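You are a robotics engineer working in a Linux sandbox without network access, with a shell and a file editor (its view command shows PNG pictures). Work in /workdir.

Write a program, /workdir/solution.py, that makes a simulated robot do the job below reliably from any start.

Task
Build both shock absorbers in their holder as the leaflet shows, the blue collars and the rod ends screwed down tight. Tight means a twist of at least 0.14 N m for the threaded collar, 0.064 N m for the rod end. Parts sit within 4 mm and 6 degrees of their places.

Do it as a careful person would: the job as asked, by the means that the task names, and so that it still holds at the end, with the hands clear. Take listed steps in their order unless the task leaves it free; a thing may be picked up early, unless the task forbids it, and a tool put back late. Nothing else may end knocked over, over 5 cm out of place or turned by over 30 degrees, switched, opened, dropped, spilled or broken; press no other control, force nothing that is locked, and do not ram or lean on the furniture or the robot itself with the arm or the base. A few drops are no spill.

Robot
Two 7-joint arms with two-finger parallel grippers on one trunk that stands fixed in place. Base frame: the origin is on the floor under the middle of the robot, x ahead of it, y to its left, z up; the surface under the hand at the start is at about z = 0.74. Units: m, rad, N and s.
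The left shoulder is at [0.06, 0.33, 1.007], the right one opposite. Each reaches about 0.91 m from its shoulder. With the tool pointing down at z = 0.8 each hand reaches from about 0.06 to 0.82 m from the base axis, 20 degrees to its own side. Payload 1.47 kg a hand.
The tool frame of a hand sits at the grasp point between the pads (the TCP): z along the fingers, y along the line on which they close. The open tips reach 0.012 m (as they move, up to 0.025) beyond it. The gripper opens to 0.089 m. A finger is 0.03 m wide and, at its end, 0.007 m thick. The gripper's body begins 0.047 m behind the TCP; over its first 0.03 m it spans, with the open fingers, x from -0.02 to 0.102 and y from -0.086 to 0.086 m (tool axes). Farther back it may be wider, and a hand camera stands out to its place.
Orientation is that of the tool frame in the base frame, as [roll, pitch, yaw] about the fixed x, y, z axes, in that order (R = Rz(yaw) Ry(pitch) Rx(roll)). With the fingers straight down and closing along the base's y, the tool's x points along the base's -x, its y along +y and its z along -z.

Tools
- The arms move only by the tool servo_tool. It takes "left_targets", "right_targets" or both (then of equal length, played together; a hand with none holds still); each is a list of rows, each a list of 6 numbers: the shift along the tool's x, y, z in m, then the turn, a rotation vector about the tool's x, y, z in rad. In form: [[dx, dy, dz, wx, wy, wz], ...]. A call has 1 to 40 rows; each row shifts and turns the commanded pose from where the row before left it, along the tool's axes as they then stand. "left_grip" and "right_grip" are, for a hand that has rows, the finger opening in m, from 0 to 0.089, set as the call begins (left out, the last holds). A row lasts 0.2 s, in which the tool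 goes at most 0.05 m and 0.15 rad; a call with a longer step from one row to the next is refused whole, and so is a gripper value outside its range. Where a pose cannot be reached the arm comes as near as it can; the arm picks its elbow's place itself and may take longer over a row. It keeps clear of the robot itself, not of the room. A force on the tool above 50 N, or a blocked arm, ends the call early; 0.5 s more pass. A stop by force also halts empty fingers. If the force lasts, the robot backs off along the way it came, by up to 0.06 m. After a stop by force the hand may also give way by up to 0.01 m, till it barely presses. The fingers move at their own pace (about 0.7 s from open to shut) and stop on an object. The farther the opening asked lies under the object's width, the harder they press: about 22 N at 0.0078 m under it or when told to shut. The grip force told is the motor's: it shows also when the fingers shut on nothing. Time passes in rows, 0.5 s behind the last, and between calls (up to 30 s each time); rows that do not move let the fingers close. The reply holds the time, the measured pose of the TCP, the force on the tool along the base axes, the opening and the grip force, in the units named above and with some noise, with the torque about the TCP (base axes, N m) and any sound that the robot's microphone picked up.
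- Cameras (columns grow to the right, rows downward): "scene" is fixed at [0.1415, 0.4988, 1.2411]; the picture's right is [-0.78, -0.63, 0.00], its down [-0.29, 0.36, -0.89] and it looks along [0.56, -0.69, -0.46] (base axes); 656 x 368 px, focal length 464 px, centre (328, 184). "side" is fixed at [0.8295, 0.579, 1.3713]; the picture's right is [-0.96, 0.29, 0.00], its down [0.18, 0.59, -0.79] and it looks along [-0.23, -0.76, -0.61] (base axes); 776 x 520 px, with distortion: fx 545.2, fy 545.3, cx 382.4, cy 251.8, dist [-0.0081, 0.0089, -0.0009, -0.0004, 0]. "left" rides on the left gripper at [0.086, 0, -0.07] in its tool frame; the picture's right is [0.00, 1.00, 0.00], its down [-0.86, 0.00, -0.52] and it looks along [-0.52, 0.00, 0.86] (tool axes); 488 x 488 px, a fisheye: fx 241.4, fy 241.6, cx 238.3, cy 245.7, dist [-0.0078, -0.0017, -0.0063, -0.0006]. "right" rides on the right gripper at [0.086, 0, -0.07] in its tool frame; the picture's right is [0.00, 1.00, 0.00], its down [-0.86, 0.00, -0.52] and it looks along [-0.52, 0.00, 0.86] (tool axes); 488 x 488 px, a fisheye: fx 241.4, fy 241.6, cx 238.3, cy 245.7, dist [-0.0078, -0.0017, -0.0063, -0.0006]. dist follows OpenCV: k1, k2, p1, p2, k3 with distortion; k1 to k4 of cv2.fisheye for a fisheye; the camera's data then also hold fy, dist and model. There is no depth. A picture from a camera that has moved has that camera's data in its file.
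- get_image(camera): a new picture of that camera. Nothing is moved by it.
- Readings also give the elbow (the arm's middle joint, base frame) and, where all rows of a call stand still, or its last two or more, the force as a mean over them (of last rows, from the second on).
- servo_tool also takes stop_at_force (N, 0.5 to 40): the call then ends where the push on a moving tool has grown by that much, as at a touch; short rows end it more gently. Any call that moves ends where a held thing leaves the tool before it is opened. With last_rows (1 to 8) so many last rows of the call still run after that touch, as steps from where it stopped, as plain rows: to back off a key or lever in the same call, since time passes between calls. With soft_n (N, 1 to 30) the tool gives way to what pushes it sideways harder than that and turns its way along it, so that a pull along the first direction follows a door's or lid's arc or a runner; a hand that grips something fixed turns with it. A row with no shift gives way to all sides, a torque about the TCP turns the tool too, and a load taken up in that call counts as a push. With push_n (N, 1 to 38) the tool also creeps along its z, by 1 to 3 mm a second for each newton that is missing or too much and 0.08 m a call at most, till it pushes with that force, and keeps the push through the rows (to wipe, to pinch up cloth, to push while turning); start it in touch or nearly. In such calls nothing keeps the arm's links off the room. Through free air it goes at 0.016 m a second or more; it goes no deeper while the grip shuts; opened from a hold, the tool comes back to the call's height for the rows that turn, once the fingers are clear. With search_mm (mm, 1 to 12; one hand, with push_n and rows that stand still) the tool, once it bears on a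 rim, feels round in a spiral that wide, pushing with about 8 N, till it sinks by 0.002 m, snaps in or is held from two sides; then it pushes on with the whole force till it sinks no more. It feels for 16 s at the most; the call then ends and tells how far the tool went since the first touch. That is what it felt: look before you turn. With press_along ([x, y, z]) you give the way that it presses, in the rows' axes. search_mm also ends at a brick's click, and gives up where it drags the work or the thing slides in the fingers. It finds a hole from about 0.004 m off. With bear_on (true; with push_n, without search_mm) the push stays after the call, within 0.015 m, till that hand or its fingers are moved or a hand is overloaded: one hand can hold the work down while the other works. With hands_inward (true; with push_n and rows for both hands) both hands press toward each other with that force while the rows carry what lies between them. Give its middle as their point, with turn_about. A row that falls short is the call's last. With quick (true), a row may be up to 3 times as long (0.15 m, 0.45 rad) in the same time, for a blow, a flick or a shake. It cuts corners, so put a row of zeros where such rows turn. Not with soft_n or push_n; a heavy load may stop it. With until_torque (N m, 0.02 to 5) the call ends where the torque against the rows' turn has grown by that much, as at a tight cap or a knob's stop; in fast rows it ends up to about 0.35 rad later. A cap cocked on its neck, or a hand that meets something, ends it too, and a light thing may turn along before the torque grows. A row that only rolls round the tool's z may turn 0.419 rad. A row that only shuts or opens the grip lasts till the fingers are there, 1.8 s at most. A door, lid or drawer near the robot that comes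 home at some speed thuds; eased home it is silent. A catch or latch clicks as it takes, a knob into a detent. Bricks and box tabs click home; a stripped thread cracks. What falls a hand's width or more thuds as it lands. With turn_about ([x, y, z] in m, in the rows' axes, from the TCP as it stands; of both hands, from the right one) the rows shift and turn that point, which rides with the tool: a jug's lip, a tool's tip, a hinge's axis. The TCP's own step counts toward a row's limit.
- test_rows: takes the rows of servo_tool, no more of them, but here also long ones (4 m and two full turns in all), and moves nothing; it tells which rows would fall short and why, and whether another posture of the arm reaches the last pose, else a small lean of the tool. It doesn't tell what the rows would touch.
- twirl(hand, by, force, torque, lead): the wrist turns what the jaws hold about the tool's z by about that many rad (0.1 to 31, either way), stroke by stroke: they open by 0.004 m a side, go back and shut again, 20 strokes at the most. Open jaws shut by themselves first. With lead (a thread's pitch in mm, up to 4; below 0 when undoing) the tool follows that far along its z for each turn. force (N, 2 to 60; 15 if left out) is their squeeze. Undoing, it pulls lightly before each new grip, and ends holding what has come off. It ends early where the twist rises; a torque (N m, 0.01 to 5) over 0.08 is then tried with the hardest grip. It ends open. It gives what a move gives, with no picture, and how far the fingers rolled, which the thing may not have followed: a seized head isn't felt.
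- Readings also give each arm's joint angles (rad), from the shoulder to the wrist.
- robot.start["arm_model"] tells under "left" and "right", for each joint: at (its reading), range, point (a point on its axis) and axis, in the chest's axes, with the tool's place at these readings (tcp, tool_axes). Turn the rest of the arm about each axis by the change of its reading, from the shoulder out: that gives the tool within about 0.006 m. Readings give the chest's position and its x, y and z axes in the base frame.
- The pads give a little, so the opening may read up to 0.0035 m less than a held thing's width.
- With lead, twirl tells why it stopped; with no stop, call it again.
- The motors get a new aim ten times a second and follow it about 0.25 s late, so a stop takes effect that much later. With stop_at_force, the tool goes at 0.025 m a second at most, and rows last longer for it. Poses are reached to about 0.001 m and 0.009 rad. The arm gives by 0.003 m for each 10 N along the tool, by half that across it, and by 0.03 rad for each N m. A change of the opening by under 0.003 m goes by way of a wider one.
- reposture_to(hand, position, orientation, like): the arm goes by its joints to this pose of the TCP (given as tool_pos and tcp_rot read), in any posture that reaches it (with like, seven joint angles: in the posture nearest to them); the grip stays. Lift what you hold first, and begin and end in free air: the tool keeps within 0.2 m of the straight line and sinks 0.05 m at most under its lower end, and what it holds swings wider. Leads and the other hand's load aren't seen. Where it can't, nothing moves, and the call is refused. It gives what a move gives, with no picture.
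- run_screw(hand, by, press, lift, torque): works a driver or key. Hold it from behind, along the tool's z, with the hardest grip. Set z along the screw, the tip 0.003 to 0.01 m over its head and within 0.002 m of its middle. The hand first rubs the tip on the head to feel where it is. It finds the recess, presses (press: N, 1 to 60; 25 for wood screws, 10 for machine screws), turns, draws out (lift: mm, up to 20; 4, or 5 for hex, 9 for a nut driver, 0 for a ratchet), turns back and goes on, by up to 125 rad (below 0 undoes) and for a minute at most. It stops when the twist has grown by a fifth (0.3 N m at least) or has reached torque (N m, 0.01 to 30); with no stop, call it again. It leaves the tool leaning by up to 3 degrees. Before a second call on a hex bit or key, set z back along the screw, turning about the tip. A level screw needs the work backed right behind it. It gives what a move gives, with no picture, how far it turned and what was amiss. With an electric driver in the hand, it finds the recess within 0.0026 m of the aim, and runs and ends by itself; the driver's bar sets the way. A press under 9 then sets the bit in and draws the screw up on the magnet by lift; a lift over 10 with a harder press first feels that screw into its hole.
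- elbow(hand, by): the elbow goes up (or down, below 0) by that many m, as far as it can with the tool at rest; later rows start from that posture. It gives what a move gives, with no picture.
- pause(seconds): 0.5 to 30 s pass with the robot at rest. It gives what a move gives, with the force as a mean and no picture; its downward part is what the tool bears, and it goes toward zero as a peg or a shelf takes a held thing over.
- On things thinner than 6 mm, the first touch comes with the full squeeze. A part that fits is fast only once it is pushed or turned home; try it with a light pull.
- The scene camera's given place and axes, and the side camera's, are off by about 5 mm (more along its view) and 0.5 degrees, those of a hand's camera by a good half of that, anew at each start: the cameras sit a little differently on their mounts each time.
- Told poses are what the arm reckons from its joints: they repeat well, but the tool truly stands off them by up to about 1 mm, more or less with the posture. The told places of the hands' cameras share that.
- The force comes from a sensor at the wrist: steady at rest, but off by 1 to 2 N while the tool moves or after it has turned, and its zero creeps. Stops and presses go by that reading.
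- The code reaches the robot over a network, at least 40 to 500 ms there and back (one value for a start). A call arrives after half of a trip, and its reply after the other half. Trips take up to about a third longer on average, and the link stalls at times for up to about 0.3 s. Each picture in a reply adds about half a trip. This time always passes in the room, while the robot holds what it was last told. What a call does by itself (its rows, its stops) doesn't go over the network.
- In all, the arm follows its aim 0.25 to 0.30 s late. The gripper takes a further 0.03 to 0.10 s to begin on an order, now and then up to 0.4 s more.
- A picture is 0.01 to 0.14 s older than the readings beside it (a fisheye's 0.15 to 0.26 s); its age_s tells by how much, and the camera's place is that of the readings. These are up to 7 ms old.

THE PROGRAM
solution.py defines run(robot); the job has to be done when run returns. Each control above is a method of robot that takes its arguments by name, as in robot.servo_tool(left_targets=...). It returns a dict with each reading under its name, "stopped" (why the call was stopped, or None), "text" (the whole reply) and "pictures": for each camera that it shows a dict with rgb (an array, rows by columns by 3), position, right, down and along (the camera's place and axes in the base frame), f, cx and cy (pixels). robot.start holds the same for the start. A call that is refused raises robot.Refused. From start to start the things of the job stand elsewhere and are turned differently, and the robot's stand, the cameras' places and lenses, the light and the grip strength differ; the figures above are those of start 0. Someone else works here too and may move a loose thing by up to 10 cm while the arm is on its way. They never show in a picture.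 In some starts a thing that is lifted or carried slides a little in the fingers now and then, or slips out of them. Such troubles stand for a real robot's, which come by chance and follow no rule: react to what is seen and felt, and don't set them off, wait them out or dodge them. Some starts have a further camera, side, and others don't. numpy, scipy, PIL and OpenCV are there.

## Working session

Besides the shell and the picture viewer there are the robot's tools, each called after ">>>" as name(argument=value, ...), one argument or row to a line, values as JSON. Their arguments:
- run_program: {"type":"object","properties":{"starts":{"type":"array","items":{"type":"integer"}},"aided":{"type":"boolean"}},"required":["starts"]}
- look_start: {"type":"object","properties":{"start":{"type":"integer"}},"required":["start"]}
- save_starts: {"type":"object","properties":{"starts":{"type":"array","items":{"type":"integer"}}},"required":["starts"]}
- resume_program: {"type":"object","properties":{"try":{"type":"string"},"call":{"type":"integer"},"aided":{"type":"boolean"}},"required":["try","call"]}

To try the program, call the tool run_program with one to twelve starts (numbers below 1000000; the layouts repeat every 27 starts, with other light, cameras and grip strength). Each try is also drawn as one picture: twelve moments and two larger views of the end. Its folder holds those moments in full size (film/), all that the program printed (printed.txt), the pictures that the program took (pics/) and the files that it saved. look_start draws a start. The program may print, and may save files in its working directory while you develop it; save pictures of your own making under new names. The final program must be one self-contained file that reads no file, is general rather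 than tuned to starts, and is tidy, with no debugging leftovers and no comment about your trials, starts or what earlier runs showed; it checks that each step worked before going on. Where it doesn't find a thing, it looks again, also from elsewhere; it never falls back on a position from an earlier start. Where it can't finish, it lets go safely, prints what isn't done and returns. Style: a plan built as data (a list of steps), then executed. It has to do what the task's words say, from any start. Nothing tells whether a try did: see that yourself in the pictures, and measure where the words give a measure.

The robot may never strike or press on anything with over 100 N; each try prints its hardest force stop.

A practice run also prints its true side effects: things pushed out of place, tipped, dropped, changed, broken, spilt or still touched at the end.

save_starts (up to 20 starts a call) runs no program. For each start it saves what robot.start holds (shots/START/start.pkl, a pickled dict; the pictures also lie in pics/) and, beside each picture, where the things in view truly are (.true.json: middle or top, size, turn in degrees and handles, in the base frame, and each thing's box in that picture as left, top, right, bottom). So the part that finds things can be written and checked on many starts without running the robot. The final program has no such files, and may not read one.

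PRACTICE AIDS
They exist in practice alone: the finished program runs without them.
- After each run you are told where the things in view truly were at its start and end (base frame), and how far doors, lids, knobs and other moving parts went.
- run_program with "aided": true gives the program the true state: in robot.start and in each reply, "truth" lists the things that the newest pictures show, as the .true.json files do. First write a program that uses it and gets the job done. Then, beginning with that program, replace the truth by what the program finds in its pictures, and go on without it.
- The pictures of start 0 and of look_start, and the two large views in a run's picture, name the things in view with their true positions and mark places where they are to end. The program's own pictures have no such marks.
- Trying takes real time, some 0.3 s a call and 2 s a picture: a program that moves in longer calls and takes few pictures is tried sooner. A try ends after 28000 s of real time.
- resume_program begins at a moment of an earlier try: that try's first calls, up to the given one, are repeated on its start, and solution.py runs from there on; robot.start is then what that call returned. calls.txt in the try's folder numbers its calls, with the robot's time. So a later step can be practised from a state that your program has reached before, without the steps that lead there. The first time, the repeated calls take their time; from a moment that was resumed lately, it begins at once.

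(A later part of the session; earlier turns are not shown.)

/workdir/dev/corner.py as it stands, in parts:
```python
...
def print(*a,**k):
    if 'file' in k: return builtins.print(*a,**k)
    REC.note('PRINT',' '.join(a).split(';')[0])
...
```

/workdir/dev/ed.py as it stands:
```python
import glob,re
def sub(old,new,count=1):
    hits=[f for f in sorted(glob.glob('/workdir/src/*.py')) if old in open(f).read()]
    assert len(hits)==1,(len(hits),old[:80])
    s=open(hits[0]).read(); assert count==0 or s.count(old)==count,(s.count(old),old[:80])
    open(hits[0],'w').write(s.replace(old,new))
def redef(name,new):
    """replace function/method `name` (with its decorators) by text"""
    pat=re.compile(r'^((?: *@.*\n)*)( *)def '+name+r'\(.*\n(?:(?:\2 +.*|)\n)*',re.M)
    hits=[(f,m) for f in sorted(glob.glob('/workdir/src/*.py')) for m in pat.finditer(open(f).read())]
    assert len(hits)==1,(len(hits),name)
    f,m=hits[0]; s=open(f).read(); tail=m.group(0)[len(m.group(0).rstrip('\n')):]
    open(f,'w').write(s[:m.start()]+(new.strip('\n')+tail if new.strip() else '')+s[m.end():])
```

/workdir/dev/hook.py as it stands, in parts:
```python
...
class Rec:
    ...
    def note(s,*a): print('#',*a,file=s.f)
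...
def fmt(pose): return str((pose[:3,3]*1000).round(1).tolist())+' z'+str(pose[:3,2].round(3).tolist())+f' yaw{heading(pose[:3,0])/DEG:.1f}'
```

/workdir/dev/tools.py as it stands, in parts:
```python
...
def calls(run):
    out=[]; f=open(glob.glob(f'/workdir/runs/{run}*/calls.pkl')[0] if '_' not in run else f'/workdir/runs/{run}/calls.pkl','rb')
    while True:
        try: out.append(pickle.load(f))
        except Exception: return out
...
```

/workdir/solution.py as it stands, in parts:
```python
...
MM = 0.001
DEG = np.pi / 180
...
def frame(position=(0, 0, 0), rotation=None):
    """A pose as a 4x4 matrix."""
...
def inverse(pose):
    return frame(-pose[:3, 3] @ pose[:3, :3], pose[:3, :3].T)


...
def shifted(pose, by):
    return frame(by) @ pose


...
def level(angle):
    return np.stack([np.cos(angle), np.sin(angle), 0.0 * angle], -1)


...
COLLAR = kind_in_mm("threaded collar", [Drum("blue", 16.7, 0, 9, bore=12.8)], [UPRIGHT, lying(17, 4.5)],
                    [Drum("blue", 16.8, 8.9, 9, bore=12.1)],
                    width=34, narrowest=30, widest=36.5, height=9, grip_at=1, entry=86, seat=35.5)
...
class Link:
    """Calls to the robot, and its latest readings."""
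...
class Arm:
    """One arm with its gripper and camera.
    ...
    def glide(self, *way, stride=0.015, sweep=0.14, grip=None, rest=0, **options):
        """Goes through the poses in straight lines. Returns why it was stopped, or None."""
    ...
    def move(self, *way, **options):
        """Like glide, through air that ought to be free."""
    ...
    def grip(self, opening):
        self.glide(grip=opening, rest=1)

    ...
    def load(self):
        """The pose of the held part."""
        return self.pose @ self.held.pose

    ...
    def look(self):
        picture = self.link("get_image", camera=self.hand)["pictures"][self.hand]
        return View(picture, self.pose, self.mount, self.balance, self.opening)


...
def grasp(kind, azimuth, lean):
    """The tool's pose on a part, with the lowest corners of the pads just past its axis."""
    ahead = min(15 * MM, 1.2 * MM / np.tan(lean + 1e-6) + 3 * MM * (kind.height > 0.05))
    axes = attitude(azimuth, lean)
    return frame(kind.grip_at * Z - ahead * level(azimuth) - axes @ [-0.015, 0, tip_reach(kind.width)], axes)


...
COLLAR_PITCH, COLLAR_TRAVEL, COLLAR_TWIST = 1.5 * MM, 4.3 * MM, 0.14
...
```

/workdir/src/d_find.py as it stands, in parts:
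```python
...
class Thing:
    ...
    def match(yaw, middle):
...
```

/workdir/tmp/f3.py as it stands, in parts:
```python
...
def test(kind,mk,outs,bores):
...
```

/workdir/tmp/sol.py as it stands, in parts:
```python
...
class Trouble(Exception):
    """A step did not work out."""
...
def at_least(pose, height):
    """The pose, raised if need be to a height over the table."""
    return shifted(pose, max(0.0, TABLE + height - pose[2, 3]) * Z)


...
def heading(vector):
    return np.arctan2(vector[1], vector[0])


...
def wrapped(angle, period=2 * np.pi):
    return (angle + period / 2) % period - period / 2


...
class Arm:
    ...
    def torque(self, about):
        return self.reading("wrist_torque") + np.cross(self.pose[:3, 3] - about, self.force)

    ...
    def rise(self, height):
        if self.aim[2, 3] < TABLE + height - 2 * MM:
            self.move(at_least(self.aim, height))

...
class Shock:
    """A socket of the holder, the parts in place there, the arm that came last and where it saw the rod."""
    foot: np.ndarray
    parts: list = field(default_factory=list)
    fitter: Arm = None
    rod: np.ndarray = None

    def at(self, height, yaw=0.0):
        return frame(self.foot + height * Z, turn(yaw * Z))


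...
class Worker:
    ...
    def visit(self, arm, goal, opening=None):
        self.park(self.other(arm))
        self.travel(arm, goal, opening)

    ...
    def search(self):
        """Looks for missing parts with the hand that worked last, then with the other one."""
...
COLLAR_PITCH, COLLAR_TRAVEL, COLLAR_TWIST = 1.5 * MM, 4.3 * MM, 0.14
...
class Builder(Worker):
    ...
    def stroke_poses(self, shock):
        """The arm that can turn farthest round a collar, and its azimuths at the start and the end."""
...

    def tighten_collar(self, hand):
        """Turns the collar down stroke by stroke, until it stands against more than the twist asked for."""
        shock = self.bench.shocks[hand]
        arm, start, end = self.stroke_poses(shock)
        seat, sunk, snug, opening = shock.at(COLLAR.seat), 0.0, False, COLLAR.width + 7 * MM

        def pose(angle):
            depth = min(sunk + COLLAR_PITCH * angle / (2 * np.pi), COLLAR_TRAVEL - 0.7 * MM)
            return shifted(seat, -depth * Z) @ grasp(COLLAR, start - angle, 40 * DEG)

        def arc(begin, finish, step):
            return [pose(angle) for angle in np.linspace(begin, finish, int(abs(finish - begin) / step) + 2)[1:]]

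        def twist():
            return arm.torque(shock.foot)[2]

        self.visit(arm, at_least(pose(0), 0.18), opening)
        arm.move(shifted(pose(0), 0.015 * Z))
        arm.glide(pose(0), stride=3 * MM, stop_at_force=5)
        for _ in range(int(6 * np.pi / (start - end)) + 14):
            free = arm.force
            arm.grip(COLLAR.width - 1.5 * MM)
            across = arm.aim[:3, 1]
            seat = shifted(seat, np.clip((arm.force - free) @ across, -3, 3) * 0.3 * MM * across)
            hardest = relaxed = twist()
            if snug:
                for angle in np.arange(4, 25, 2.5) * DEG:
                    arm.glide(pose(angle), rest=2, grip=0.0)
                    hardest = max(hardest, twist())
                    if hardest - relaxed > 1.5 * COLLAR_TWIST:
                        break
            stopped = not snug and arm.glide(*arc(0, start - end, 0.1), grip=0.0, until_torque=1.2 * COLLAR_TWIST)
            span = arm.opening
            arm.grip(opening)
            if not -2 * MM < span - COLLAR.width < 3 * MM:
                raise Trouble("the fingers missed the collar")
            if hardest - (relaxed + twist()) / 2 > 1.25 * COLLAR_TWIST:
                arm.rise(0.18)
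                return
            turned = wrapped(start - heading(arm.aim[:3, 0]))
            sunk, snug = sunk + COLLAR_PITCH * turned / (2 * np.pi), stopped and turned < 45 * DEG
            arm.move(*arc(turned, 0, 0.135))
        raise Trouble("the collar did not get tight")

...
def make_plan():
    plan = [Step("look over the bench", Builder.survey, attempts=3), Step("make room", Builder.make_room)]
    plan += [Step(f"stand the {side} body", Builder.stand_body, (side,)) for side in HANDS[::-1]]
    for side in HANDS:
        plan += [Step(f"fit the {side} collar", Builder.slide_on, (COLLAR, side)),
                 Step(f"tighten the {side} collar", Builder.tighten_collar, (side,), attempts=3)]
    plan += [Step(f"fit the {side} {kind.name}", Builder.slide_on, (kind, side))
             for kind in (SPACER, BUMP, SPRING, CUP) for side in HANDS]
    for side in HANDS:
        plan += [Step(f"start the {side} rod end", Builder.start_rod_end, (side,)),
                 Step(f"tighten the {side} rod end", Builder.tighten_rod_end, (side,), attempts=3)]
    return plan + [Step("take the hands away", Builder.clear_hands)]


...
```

```bash
cd /workdir; cat > dev/probe223.py <<'EOF'
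def run(robot):
    global REC
    st=pickle.load(open('/workdir/shots/7/start.pkl','rb'))
    REC=Rec(robot,{**st,**{k:v for k,v in robot.start.items() if k!='pictures'}})
    arm=Arm(Link(REC),'right'); start,end=140*DEG,45*DEG
    seat=frame((arm.pose@inverse(grasp(COLLAR,start,40*DEG)))[:3,3]); REC.note(fmt(seat))
    def pose(a): return shifted(seat,-min(COLLAR_PITCH*a/2/np.pi,0)*Z)@grasp(COLLAR,start-a,40*DEG)
    def arc(b,f,s): return [pose(a) for a in np.linspace(b,f,int(abs(f-b)/s)+2)[1:]]
    arm.glide(*arc(0,start-end,0.1),grip=0.0,until_torque=0.168); arm.grip(0.041); arm.look(); arm.move(*arc(start-end,0,0.135)); arm.look(); arm.grip(0.0325)
    for a in np.arange(6,96,6)*DEG:
        arm.glide(pose(a),grip=0.0)
    arm.look()
EOF
cat src/*.py dev/hook.py dev/probe223.py > solution.py
```

```text
(no output)
```

>>> resume_program(
  try="038_start223",
  call=312,
)

```text
start 223: the program ran to its end; ended at 716 s after 22 calls; force stops 0; side effects: coilover collar is still touched; picture: runs/042_start223/film.png
truly, at the start (base frame, m): shock body middle [0.683, 0.006, 0.762], turned -106.0 degrees; preload spacer middle [0.532, -0.199, 0.744], turned -126.0 degrees; bump stop middle [0.802, 0.178, 0.746], turned 154.0 degrees; coil spring middle [0.478, -0.123, 0.777], turned -53.0 degrees; spring cup middle [0.705, -0.167, 0.746], turned -99.0 degrees; shock body middle [0.567, -0.333, 0.762], turned -86.0 degrees; preload spacer middle [0.725, -0.072, 0.744], turned 38.0 degrees; bump stop middle [0.682, -0.348, 0.746], turned -137.0 degrees; coil spring middle [0.542, -0.089, 0.777], turned -135.0 degrees; spring cup middle [0.683, -0.231, 0.746], turned -161.0 degrees; threaded collar middle [0.54, 0.152, 0.744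], turned 115.0 degrees; rod end middle [0.542, 0.071, 0.756], turned -40.0 degrees; threaded collar middle [0.751, -0.492, 0.744], turned -143.0 degrees; rod end middle [0.758, -0.125, 0.756], turned 153.0 degrees; shock rest middle [0.553, -0.334, 0.752], turned -86.0 degrees; peg block middle [0.74, -0.422, 0.746], turned -90.0 degrees
truly, at the end (base frame, m): shock body middle [0.63, -0.118, 0.812], turned 85.0 degrees; preload spacer middle [0.532, -0.199, 0.744], turned -126.0 degrees; bump stop middle [0.802, 0.178, 0.746], turned 154.0 degrees; coil spring middle [0.478, -0.123, 0.777], turned -53.0 degrees; spring cup middle [0.55, -0.061, 0.746], turned 78.0 degrees; shock body middle [0.632, -0.201, 0.812], turned 85.0 degrees; preload spacer middle [0.725, -0.072, 0.744], turned 38.0 degrees; bump stop middle [0.682, -0.348, 0.746], turned -137.0 degrees; coil spring middle [0.45, -0.003, 0.777], turned 44.0 degrees; spring cup middle [0.683, -0.231, 0.746], turned -161.0 degrees; threaded collar middle [0.63, -0.118, 0.776], turned 152.0 degrees; rod end middle [0.542, 0.071, 0.756], turned -40.0 degrees; threaded collar middle [0.631, -0.202, 0.776], turned -31.0 degrees; rod end middle [0.451, -0.22, 0.756], turned -94.0 degrees; shock rest middle [0.553, -0.335, 0.752], turned -86.0 degrees; shock rest middle [0.669, 0.01, 0.752], turned -106.0 degrees
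```

```bash
cd /workdir; sed 's/ stops so far.*//' runs/042_start223/calls.log | cut -c1-170; ls runs/042_start223/pics
```

```text
# [629.8, -203.5, 771.9] z[0.0, 0.0, 1.0] yaw0.0
1 t692.4 servo r n=18 until_torque=0.168 grip=0.0 p[625.8,-207.5,801.5] az45.2 l40.0 F[-3.3,1.5,1.3] T[0.14,-0.41,-0.14] w34.0/19.5
2 t693.8 servo r n=1 grip=0.041 p[625.8,-208.5,801.4] az45.3 l40.0 F[-2.4,0.1,-0.8] T[0.05,-0.35,-0.17] w41.3/0.1
3 get_image camera=right
4 t697.7 servo r n=14 p[634.1,-208.1,801.1] az140.2 l40.3 F[0.0,-0.2,-0.1] T[0.03,0.01,-0.01] w41.3/0.1
5 get_image camera=right
6 t699.3 servo r n=1 grip=0.0325 p[634.2,-207.8,801.3] az140.2 l40.3 F[-0.4,-0.6,0.2] T[0.04,-0.02,-0.04] w34.4/4.8
7 t701.0 servo r n=2 grip=0.0 p[633.8,-208.4,801.3] az134.2 l40.3 F[0.2,0.1,0.2] T[0.0,-0.06,0.0] w34.4/19.6
8 t702.0 servo r n=1 grip=0.0 p[633.5,-208.8,801.2] az128.1 l40.3 F[0.0,-0.3,-0.1] T[0.0,-0.08,-0.02] w34.4/19.3
9 t702.9 servo r n=1 grip=0.0 p[632.8,-209.0,801.4] az122.2 l40.3 F[-0.2,0.0,-0.4] T[0.06,-0.08,-0.04] w34.4/19.4
10 t703.9 servo r n=1 grip=0.0 p[632.2,-209.4,801.4] az116.2 l40.2 F[-0.3,-0.4,-0.4] T[0.04,-0.08,-0.01] w34.0/18.6
11 t704.9 servo r n=1 grip=0.0 p[631.7,-209.7,801.3] az110.3 l40.2 F[-0.5,-0.4,-0.8] T[0.08,-0.1,-0.01] w34.0/18.9
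12 t706.0 servo r n=1 grip=0.0 p[631.0,-209.4,801.5] az104.3 l40.2 F[-1.2,-0.3,0.1] T[0.06,-0.13,0.0] w34.0/18.8
13 t706.9 servo r n=1 grip=0.0 p[630.5,-209.3,801.4] az98.6 l40.3 F[-0.4,0.5,-0.5] T[0.09,-0.26,-0.01] w33.5/18.3
14 t707.9 servo r n=1 grip=0.0 p[629.9,-209.7,801.4] az92.9 l40.4 F[-2.0,0.8,-0.5] T[0.13,-0.3,0.04] w34.0/18.2
15 t708.9 servo r n=1 grip=0.0 p[629.2,-209.5,801.2] az86.3 l40.3 F[-1.5,0.4,-0.3] T[0.14,-0.31,0.07] w34.0/18.9
16 t709.9 servo r n=1 grip=0.0 p[628.7,-209.7,801.3] az80.7 l40.2 F[-1.4,0.4,-0.6] T[0.09,-0.35,0.1] w34.4/19.1
17 t710.9 servo r n=1 grip=0.0 p[627.6,-212.0,802.6] az74.1 l39.9 F[-5.8,-2.6,2.5] T[0.05,-0.26,-0.16] w33.5/18.0
18 t712.4 servo r n=1 grip=0.0 p[626.5,-212.4,803.4] az68.2 l39.7 F[-7.3,-3.6,4.7] T[0.05,-0.19,-0.01] w32.8/20.5
19 t713.3 servo r n=1 grip=0.0 p[625.0,-213.0,803.5] az62.3 l39.5 F[-9.3,-5.5,5.5] T[0.01,-0.1,0.08] w32.4/19.6
20 t714.8 servo r n=1 grip=0.0 p[622.9,-214.1,804.7] az56.1 l39.5 F[-15.9,-7.0,10.4] T[-0.01,0.01,0.01] w29.1/18.9
21 t715.8 servo r n=1 grip=0.0 p[621.1,-214.7,804.9] az50.1 l39.3 F[-18.5,-7.5,12.6] T[0.01,0.02,0.1] w28.1/16.8
22 get_image camera=right
365_right.json
365_right.png
367_right.json
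367_right.png
384_right.json
384_right.png
```

```bash
cd /workdir; cat > dev/probe223.py <<'EOF'
def run(robot):
    global REC
    st=pickle.load(open('/workdir/shots/7/start.pkl','rb'))
    REC=Rec(robot,{**st,**{k:v for k,v in robot.start.items() if k!='pictures'}})
    arm=Arm(Link(REC),'right'); start,end=140*DEG,45*DEG
    arm.grip(0.041); arm.aim=arm.pose
    seat=frame([0.630,-0.202,0.7719])
    def pose(a): return shifted(seat,D*MM*level(start-a))@grasp(COLLAR,start-a,40*DEG)
    def arc(b,f,s): return [pose(a) for a in np.linspace(b,f,int(abs(f-b)/s)+2)[1:]]
    for D in (3,3,3,5,7,1,-1):
        REC.note('D',D)
        arm.glide(pose(0),stride=2*MM,stop_at_force=5); arm.grip(0.0325)
        arm.glide(*arc(0,start-end,0.1),grip=0.0); arm.grip(0.041); arm.move(*arc(start-end,0,0.135))
    arm.look()
EOF
cat src/*.py dev/hook.py dev/probe223.py > solution.py
```

```text
(no output)
```

>>> resume_program(
  try="038_start223",
  call=312,
)

```text
start 223: the program crashed; ended at 728 s after 17 calls; force stops 0; side effects: none; picture: runs/043_start223/film.png
truly, at the start (base frame, m): shock body middle [0.683, 0.006, 0.762], turned -106.0 degrees; preload spacer middle [0.532, -0.199, 0.744], turned -126.0 degrees; bump stop middle [0.802, 0.178, 0.746], turned 154.0 degrees; coil spring middle [0.478, -0.123, 0.777], turned -53.0 degrees; spring cup middle [0.705, -0.167, 0.746], turned -99.0 degrees; shock body middle [0.567, -0.333, 0.762], turned -86.0 degrees; preload spacer middle [0.725, -0.072, 0.744], turned 38.0 degrees; bump stop middle [0.682, -0.348, 0.746], turned -137.0 degrees; coil spring middle [0.542, -0.089, 0.777], turned -135.0 degrees; spring cup middle [0.683, -0.231, 0.746], turned -161.0 degrees; threaded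 collar middle [0.54, 0.152, 0.744], turned 115.0 degrees; rod end middle [0.542, 0.071, 0.756], turned -40.0 degrees; threaded collar middle [0.751, -0.492, 0.744], turned -143.0 degrees; rod end middle [0.758, -0.125, 0.756], turned 153.0 degrees; shock rest middle [0.553, -0.334, 0.752], turned -86.0 degrees; peg block middle [0.74, -0.422, 0.746], turned -90.0 degrees
truly, at the end (base frame, m): shock body middle [0.63, -0.118, 0.812], turned 85.0 degrees; preload spacer middle [0.532, -0.199, 0.744], turned -126.0 degrees; bump stop middle [0.802, 0.178, 0.746], turned 154.0 degrees; coil spring middle [0.478, -0.123, 0.777], turned -53.0 degrees; spring cup middle [0.55, -0.061, 0.746], turned 78.0 degrees; shock body middle [0.63, -0.202, 0.812], turned 89.0 degrees; preload spacer middle [0.725, -0.072, 0.744], turned 38.0 degrees; coil spring middle [0.45, -0.003, 0.777], turned 44.0 degrees; spring cup middle [0.683, -0.231, 0.746], turned -161.0 degrees; threaded collar middle [0.63, -0.118, 0.776], turned 152.0 degrees; rod end middle [0.542, 0.071, 0.756], turned -40.0 degrees; threaded collar middle [0.63, -0.202, 0.776], turned -27.0 degrees; rod end middle [0.451, -0.22, 0.756], turned -94.0 degrees; shock rest middle [0.553, -0.335, 0.752], turned -86.0 degrees; shock rest middle [0.669, 0.01, 0.752], turned -106.0 degrees; shock leaflet middle [0.892, -0.144, 0.873], turned -89.0 degrees
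Traceback (most recent call last):
  File "solution.py", line 1924, in run
    arm.glide(*arc(0,start-end,0.1),grip=0.0); arm.grip(0.041); arm.move(*arc(start-end,0,0.135))
                                                                ~~~~~~~~^^^^^^^^^^^^^^^^^^^^^^^^^
  File "solution.py", line 894, in move
    raise Trouble(f"the {self.hand} hand did not get there: {stopped or 'it fell short'}")
<run_path>.Trouble: the right hand did not get there: it fell short
```

```bash
cd /workdir; sed 's/ stops so far.*//' runs/043_start223/calls.log | grep -v "stop_at\|n=14" | cut -c1-170; ls runs/043_start223/pics
```

```text
1 t689.1 servo r n=1 grip=0.041 p[634.3,-207.1,801.4] az140.3 l40.0 F[0.3,0.2,-0.3] T[0.01,0.06,0.02] w40.8/0.0
# D 3
3 t691.7 servo r n=1 grip=0.0325 p[632.3,-205.6,801.5] az139.9 l40.1 F[0.1,-2.5,0.1] T[-0.08,-0.04,-0.02] w34.0/5.1
4 t696.0 servo r n=17 grip=0.0 p[628.0,-205.1,801.8] az45.2 l40.0 F[-3.1,-1.2,1.5] T[0.03,-0.39,-0.16] w34.0/19.5
5 t697.2 servo r n=1 grip=0.041 p[628.4,-204.3,801.1] az45.1 l40.1 F[-2.9,-0.2,-1.1] T[0.09,-0.41,-0.18] w41.3/0.0
# D 3
8 t703.3 servo r n=1 grip=0.0325 p[632.3,-204.7,801.0] az140.1 l40.0 F[-0.1,-1.3,0.2] T[-0.05,-0.02,-0.01] w34.4/4.1
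9 t708.0 servo r n=17 grip=0.0 p[633.0,-199.4,804.7] az45.7 l41.4 F[8.4,6.6,-2.4] T[0.34,-0.79,0.0] w30.4/20.0
10 t710.0 servo r n=1 grip=0.041 p[633.2,-199.3,804.6] az45.7 l41.4 F[-2.8,-0.1,-0.4] T[0.04,-0.36,-0.2] w41.3/0.0
# D 3
13 t715.8 servo r n=1 grip=0.0325 p[632.0,-204.5,801.4] az140.2 l40.0 F[-0.1,-1.8,-0.2] T[-0.01,0.04,-0.02] w34.8/6.4
14 t720.0 servo r n=17 grip=0.0 p[635.5,-196.6,805.6] az46.1 l41.9 F[13.0,8.9,-4.0] T[0.62,-1.07,0.13] w23.6/17.7
15 t722.0 servo r n=1 grip=0.041 p[635.8,-196.6,805.7] az46.1 l42.3 F[-2.9,0.0,-0.7] T[0.04,-0.37,-0.21] w40.4/0.1
16 t725.8 servo r n=15 p[629.5,-210.4,801.9] az139.0 l39.9 F[12.3,4.6,2.0] T[0.18,-0.25,-0.21] w43.6/6.7
17 t727.5 servo r n=1 p[627.0,-205.0,797.1] az140.2 l40.4 F[0.0,-0.1,-0.5] T[0.05,0.04,-0.01] w40.8/0.1ls: cannot access 'runs/043_start223/pics': No such file or directory
```

```bash
cd /workdir; ./fin >/dev/null; cat > tmp/colstat.py <<'EOF'
import glob,re,sys,numpy as np
out=[]
for f in sorted(glob.glob(f'/workdir/runs/{sys.argv[1]}_*/calls.log')):
    T=re.split(r'# ===== ',open(f).read())
    for blk in T:
        if not re.match(r'tighten the \w+ collar',blk): continue
        L=[l for l in blk.split('\n') if ' az' in l]; az=[float(re.search(r' az(\S+)',l)[1]) for l in L]; tz=[eval(re.search(r' T(\S+)',l)[1])[2] for l in L]
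        tot=0; stops=[]; dr=[]; arcs=[]; test=[]
        for i,l in enumerate(L):
            if 'until_torque' in l:
                d=(az[i-1]-az[i]+180)%360-180; tot+=d; arcs.append(d)
                if 'torque grew' in l: stops.append(round(tot))
                elif i+1<len(L): dr.append(tz[i+1]-tz[i-2])
            if 'n=3 grip=0.0 ' in l: test.append(tz[i])
        t=[float(re.search(r' t(\S+)',l)[1]) for l in L]
        if arcs: out.append(f"{f.split('/')[3][9:]}{blk[12]}:{tot:.0f}/{max(arcs):.0f} d{np.median(dr) if dr else 0:+.2f} s{len(stops)} t{len(test)} {t[-1]-t[0]:.0f}s"+(' !' if 'PRINT' in blk else ''))
print('; '.join(out))
EOF
./py tmp/colstat.py '03[1-6]'
```

```text
107l:1091/70 d-0.02 s1 t5 182s; 107r:1075/80 d+0.00 s1 t2 162s; 121l:1086/70 d-0.04 s1 t3 181s; 121r:1086/80 d+0.04 s1 t3 171s; 125l:1088/70 d+0.02 s1 t4 171s; 125r:1099/80 d-0.02 s2 t1 164s; 133l:1114/70 d+0.02 s2 t8 191s; 133r:1042/80 d-0.02 s2 t1 156s; 82l:1118/70 d-0.02 s3 t10 201s; 82r:1116/80 d-0.07 s2 t2 170s; 83l:1087/75 d-0.01 s1 t1 158s; 83r:1084/90 d+0.01 s2 t3 148s; 84l:1121/70 d+0.00 s2 t2 172s; 84r:1071/80 d+0.02 s1 t3 154s; 88l:1103/80 d-0.01 s2 t7 167s; 88r:1042/95 d+0.13 s10 t7 159s; 90l:1106/70 d-0.04 s2 t5 181s; 90r:1101/80 d+0.08 s2 t8 184s; 95l:1085/70 d-0.12 s1 t2 173s; 95r:1072/80 d+0.01 s1 t1 150s; 140l:1082/70 d+0.03 s1 t3 167s; 140r:1117/80 d-0.02 s2 t3 160s; 143l:1082/80 d+0.03 s1 t2 135s; 143r:1070/95 d+0.03 s1 t2 126s; 147l:1079/70 d+0.00 s1 t1 159s; 147r:1100/80 d-0.01 s2 t1 149s; 150l:1088/70 d-0.01 s2 t13 184s; 150r:1103/80 d-0.08 s2 t1 152s; 151l:1112/80 d-0.03 s2 t3 154s; 151r:1109/95 d-0.07 s2 t8 146s; 153l:1087/70 d+0.02 s1 t6 174s; 153r:1108/80 d+0.03 s2 t3 160s; 154l:1091/70 d+0.05 s1 t4 180s; 154r:1094/80 d+0.04 s2 t2 164s; 156l:1086/75 d+0.01 s1 t3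 140s; 156r:1066/90 d+0.03 s2 t4 133s; 159l:1053/70 d+0.02 s2 t13 182s; 159r:1065/80 d+0.03 s1 t7 150s; 200l:1080/70 d+0.02 s2 t13 180s; 200r:1078/80 d+0.02 s1 t7 152s; 320l:1074/70 d+0.01 s1 t2 153s; 320r:1110/80 d-0.05 s2 t7 152s; 321l:1112/70 d-0.02 s2 t5 167s; 321r:1068/80 d-0.01 s1 t1 140s; 322l:1092/70 d+0.00 s1 t5 186s; 322r:1065/81 d-0.04 s1 t1 158s; 323l:1077/70 d+0.02 s1 t1 149s; 323r:1108/80 d+0.08 s2 t3 149s; 324l:1092/60 d+0.02 s1 t4 188s; 324r:1096/70 d-0.01 s1 t3 168s; 325l:1115/70 d+0.05 s2 t7 161s; 325r:1068/80 d+0.06 s1 t3 141s; 326l:1072/75 d+0.01 s1 t3 170s; 326r:1087/90 d+0.06 s2 t8 167s; 327l:1111/70 d+0.02 s2 t1 172s; 327r:1080/80 d+0.05 s1 t3 163s; 328l:1060/70 d+0.04 s2 t3 155s; 328r:1067/80 d+0.11 s1 t2 143s
```

```bash
cd /workdir; cat > tmp/e.py <<'EOF'
from ed import *
sub('''    """A socket of the holder, the parts in place there, the arm that came last and where it saw the rod."""''',
'''    """A socket of the holder and the parts in place there.

    fitter is the arm that came last, rod is where it saw the rod, and sunk is how far the collar is screwed down.
    """''')
sub('''    rod: np.ndarray = None
''','''    rod: np.ndarray = None
    sunk: float = 0.0
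''')
redef('tighten_collar','''
    def tighten_collar(self, hand):
        """Turns the collar down stroke by stroke, until it stands against more than the twist asked for.

        Near the thread's end the strokes are short, since the torque reading drifts as the wrist turns.
        """
        shock = self.bench.shocks[hand]
        arm, start, end = self.stroke_poses(shock)
        seat, snug, opening = shock.at(COLLAR.seat), False, COLLAR.width + 7 * MM

        def pose(angle):
            depth = min(shock.sunk + COLLAR_PITCH * angle / (2 * np.pi), COLLAR_TRAVEL - 0.7 * MM)
            return shifted(seat, -depth * Z) @ grasp(COLLAR, start - angle, 40 * DEG)

        def arc(begin, finish, step):
            return [pose(angle) for angle in np.linspace(begin, finish, int(abs(finish - begin) / step) + 2)[1:]]

        def twist():
            return arm.torque(shock.foot)[2]

        self.visit(arm, at_least(pose(0), 0.18), opening)
        arm.move(shifted(pose(0), 0.015 * Z))
        arm.glide(pose(0), stride=3 * MM, stop_at_force=5)
        for _ in range(int(6 * np.pi / (start - end)) + 14):
            free = arm.force
            arm.grip(COLLAR.width - 1.5 * MM)
            across = arm.aim[:3, 1]
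            seat = shifted(seat, np.clip((arm.force - free) @ across, -3, 3) * 0.3 * MM * across)
            hardest = relaxed = twist()
            if snug:
                for angle in np.arange(4, 25, 2.5) * DEG:
                    arm.glide(pose(angle), rest=2, grip=0.0)
                    hardest = max(hardest, twist())
                    if hardest - relaxed > 1.5 * COLLAR_TWIST:
                        break
            stroke = np.clip(2 * np.pi * (COLLAR_TRAVEL - shock.sunk) / COLLAR_PITCH, 30 * DEG, start - end)
            stopped = not snug and arm.glide(*arc(0, stroke, 0.1), grip=0.0, until_torque=1.2 * COLLAR_TWIST)
            span, turned = arm.opening, wrapped(start - heading(arm.aim[:3, 0]))
            shock.sunk += COLLAR_PITCH * turned / (2 * np.pi)
            arm.grip(opening)
            if not -2 * MM < span - COLLAR.width < 3 * MM:
                raise Trouble("the fingers came off the collar")
            if hardest - (relaxed + twist()) / 2 > 1.25 * COLLAR_TWIST:
                arm.rise(0.18)
                return
            snug = stopped and turned < 45 * DEG or shock.sunk > 1.05 * COLLAR_TRAVEL
            arm.move(*arc(turned, 0, 0.135))
        raise Trouble("the collar did not get tight")
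''')
sub('Builder.tighten_collar, (side,), attempts=3)','Builder.tighten_collar, (side,), attempts=5)')
EOF
./py tmp/e.py; ./fin; ./mockall 0 5; ./mk dev/full.py
```

```text
unused ['__call__'] 1891
0 ok 4; 2 ok 1; 4 ok 1; 1 ok 1; 3 ok 1; 5 ok 3; 
```

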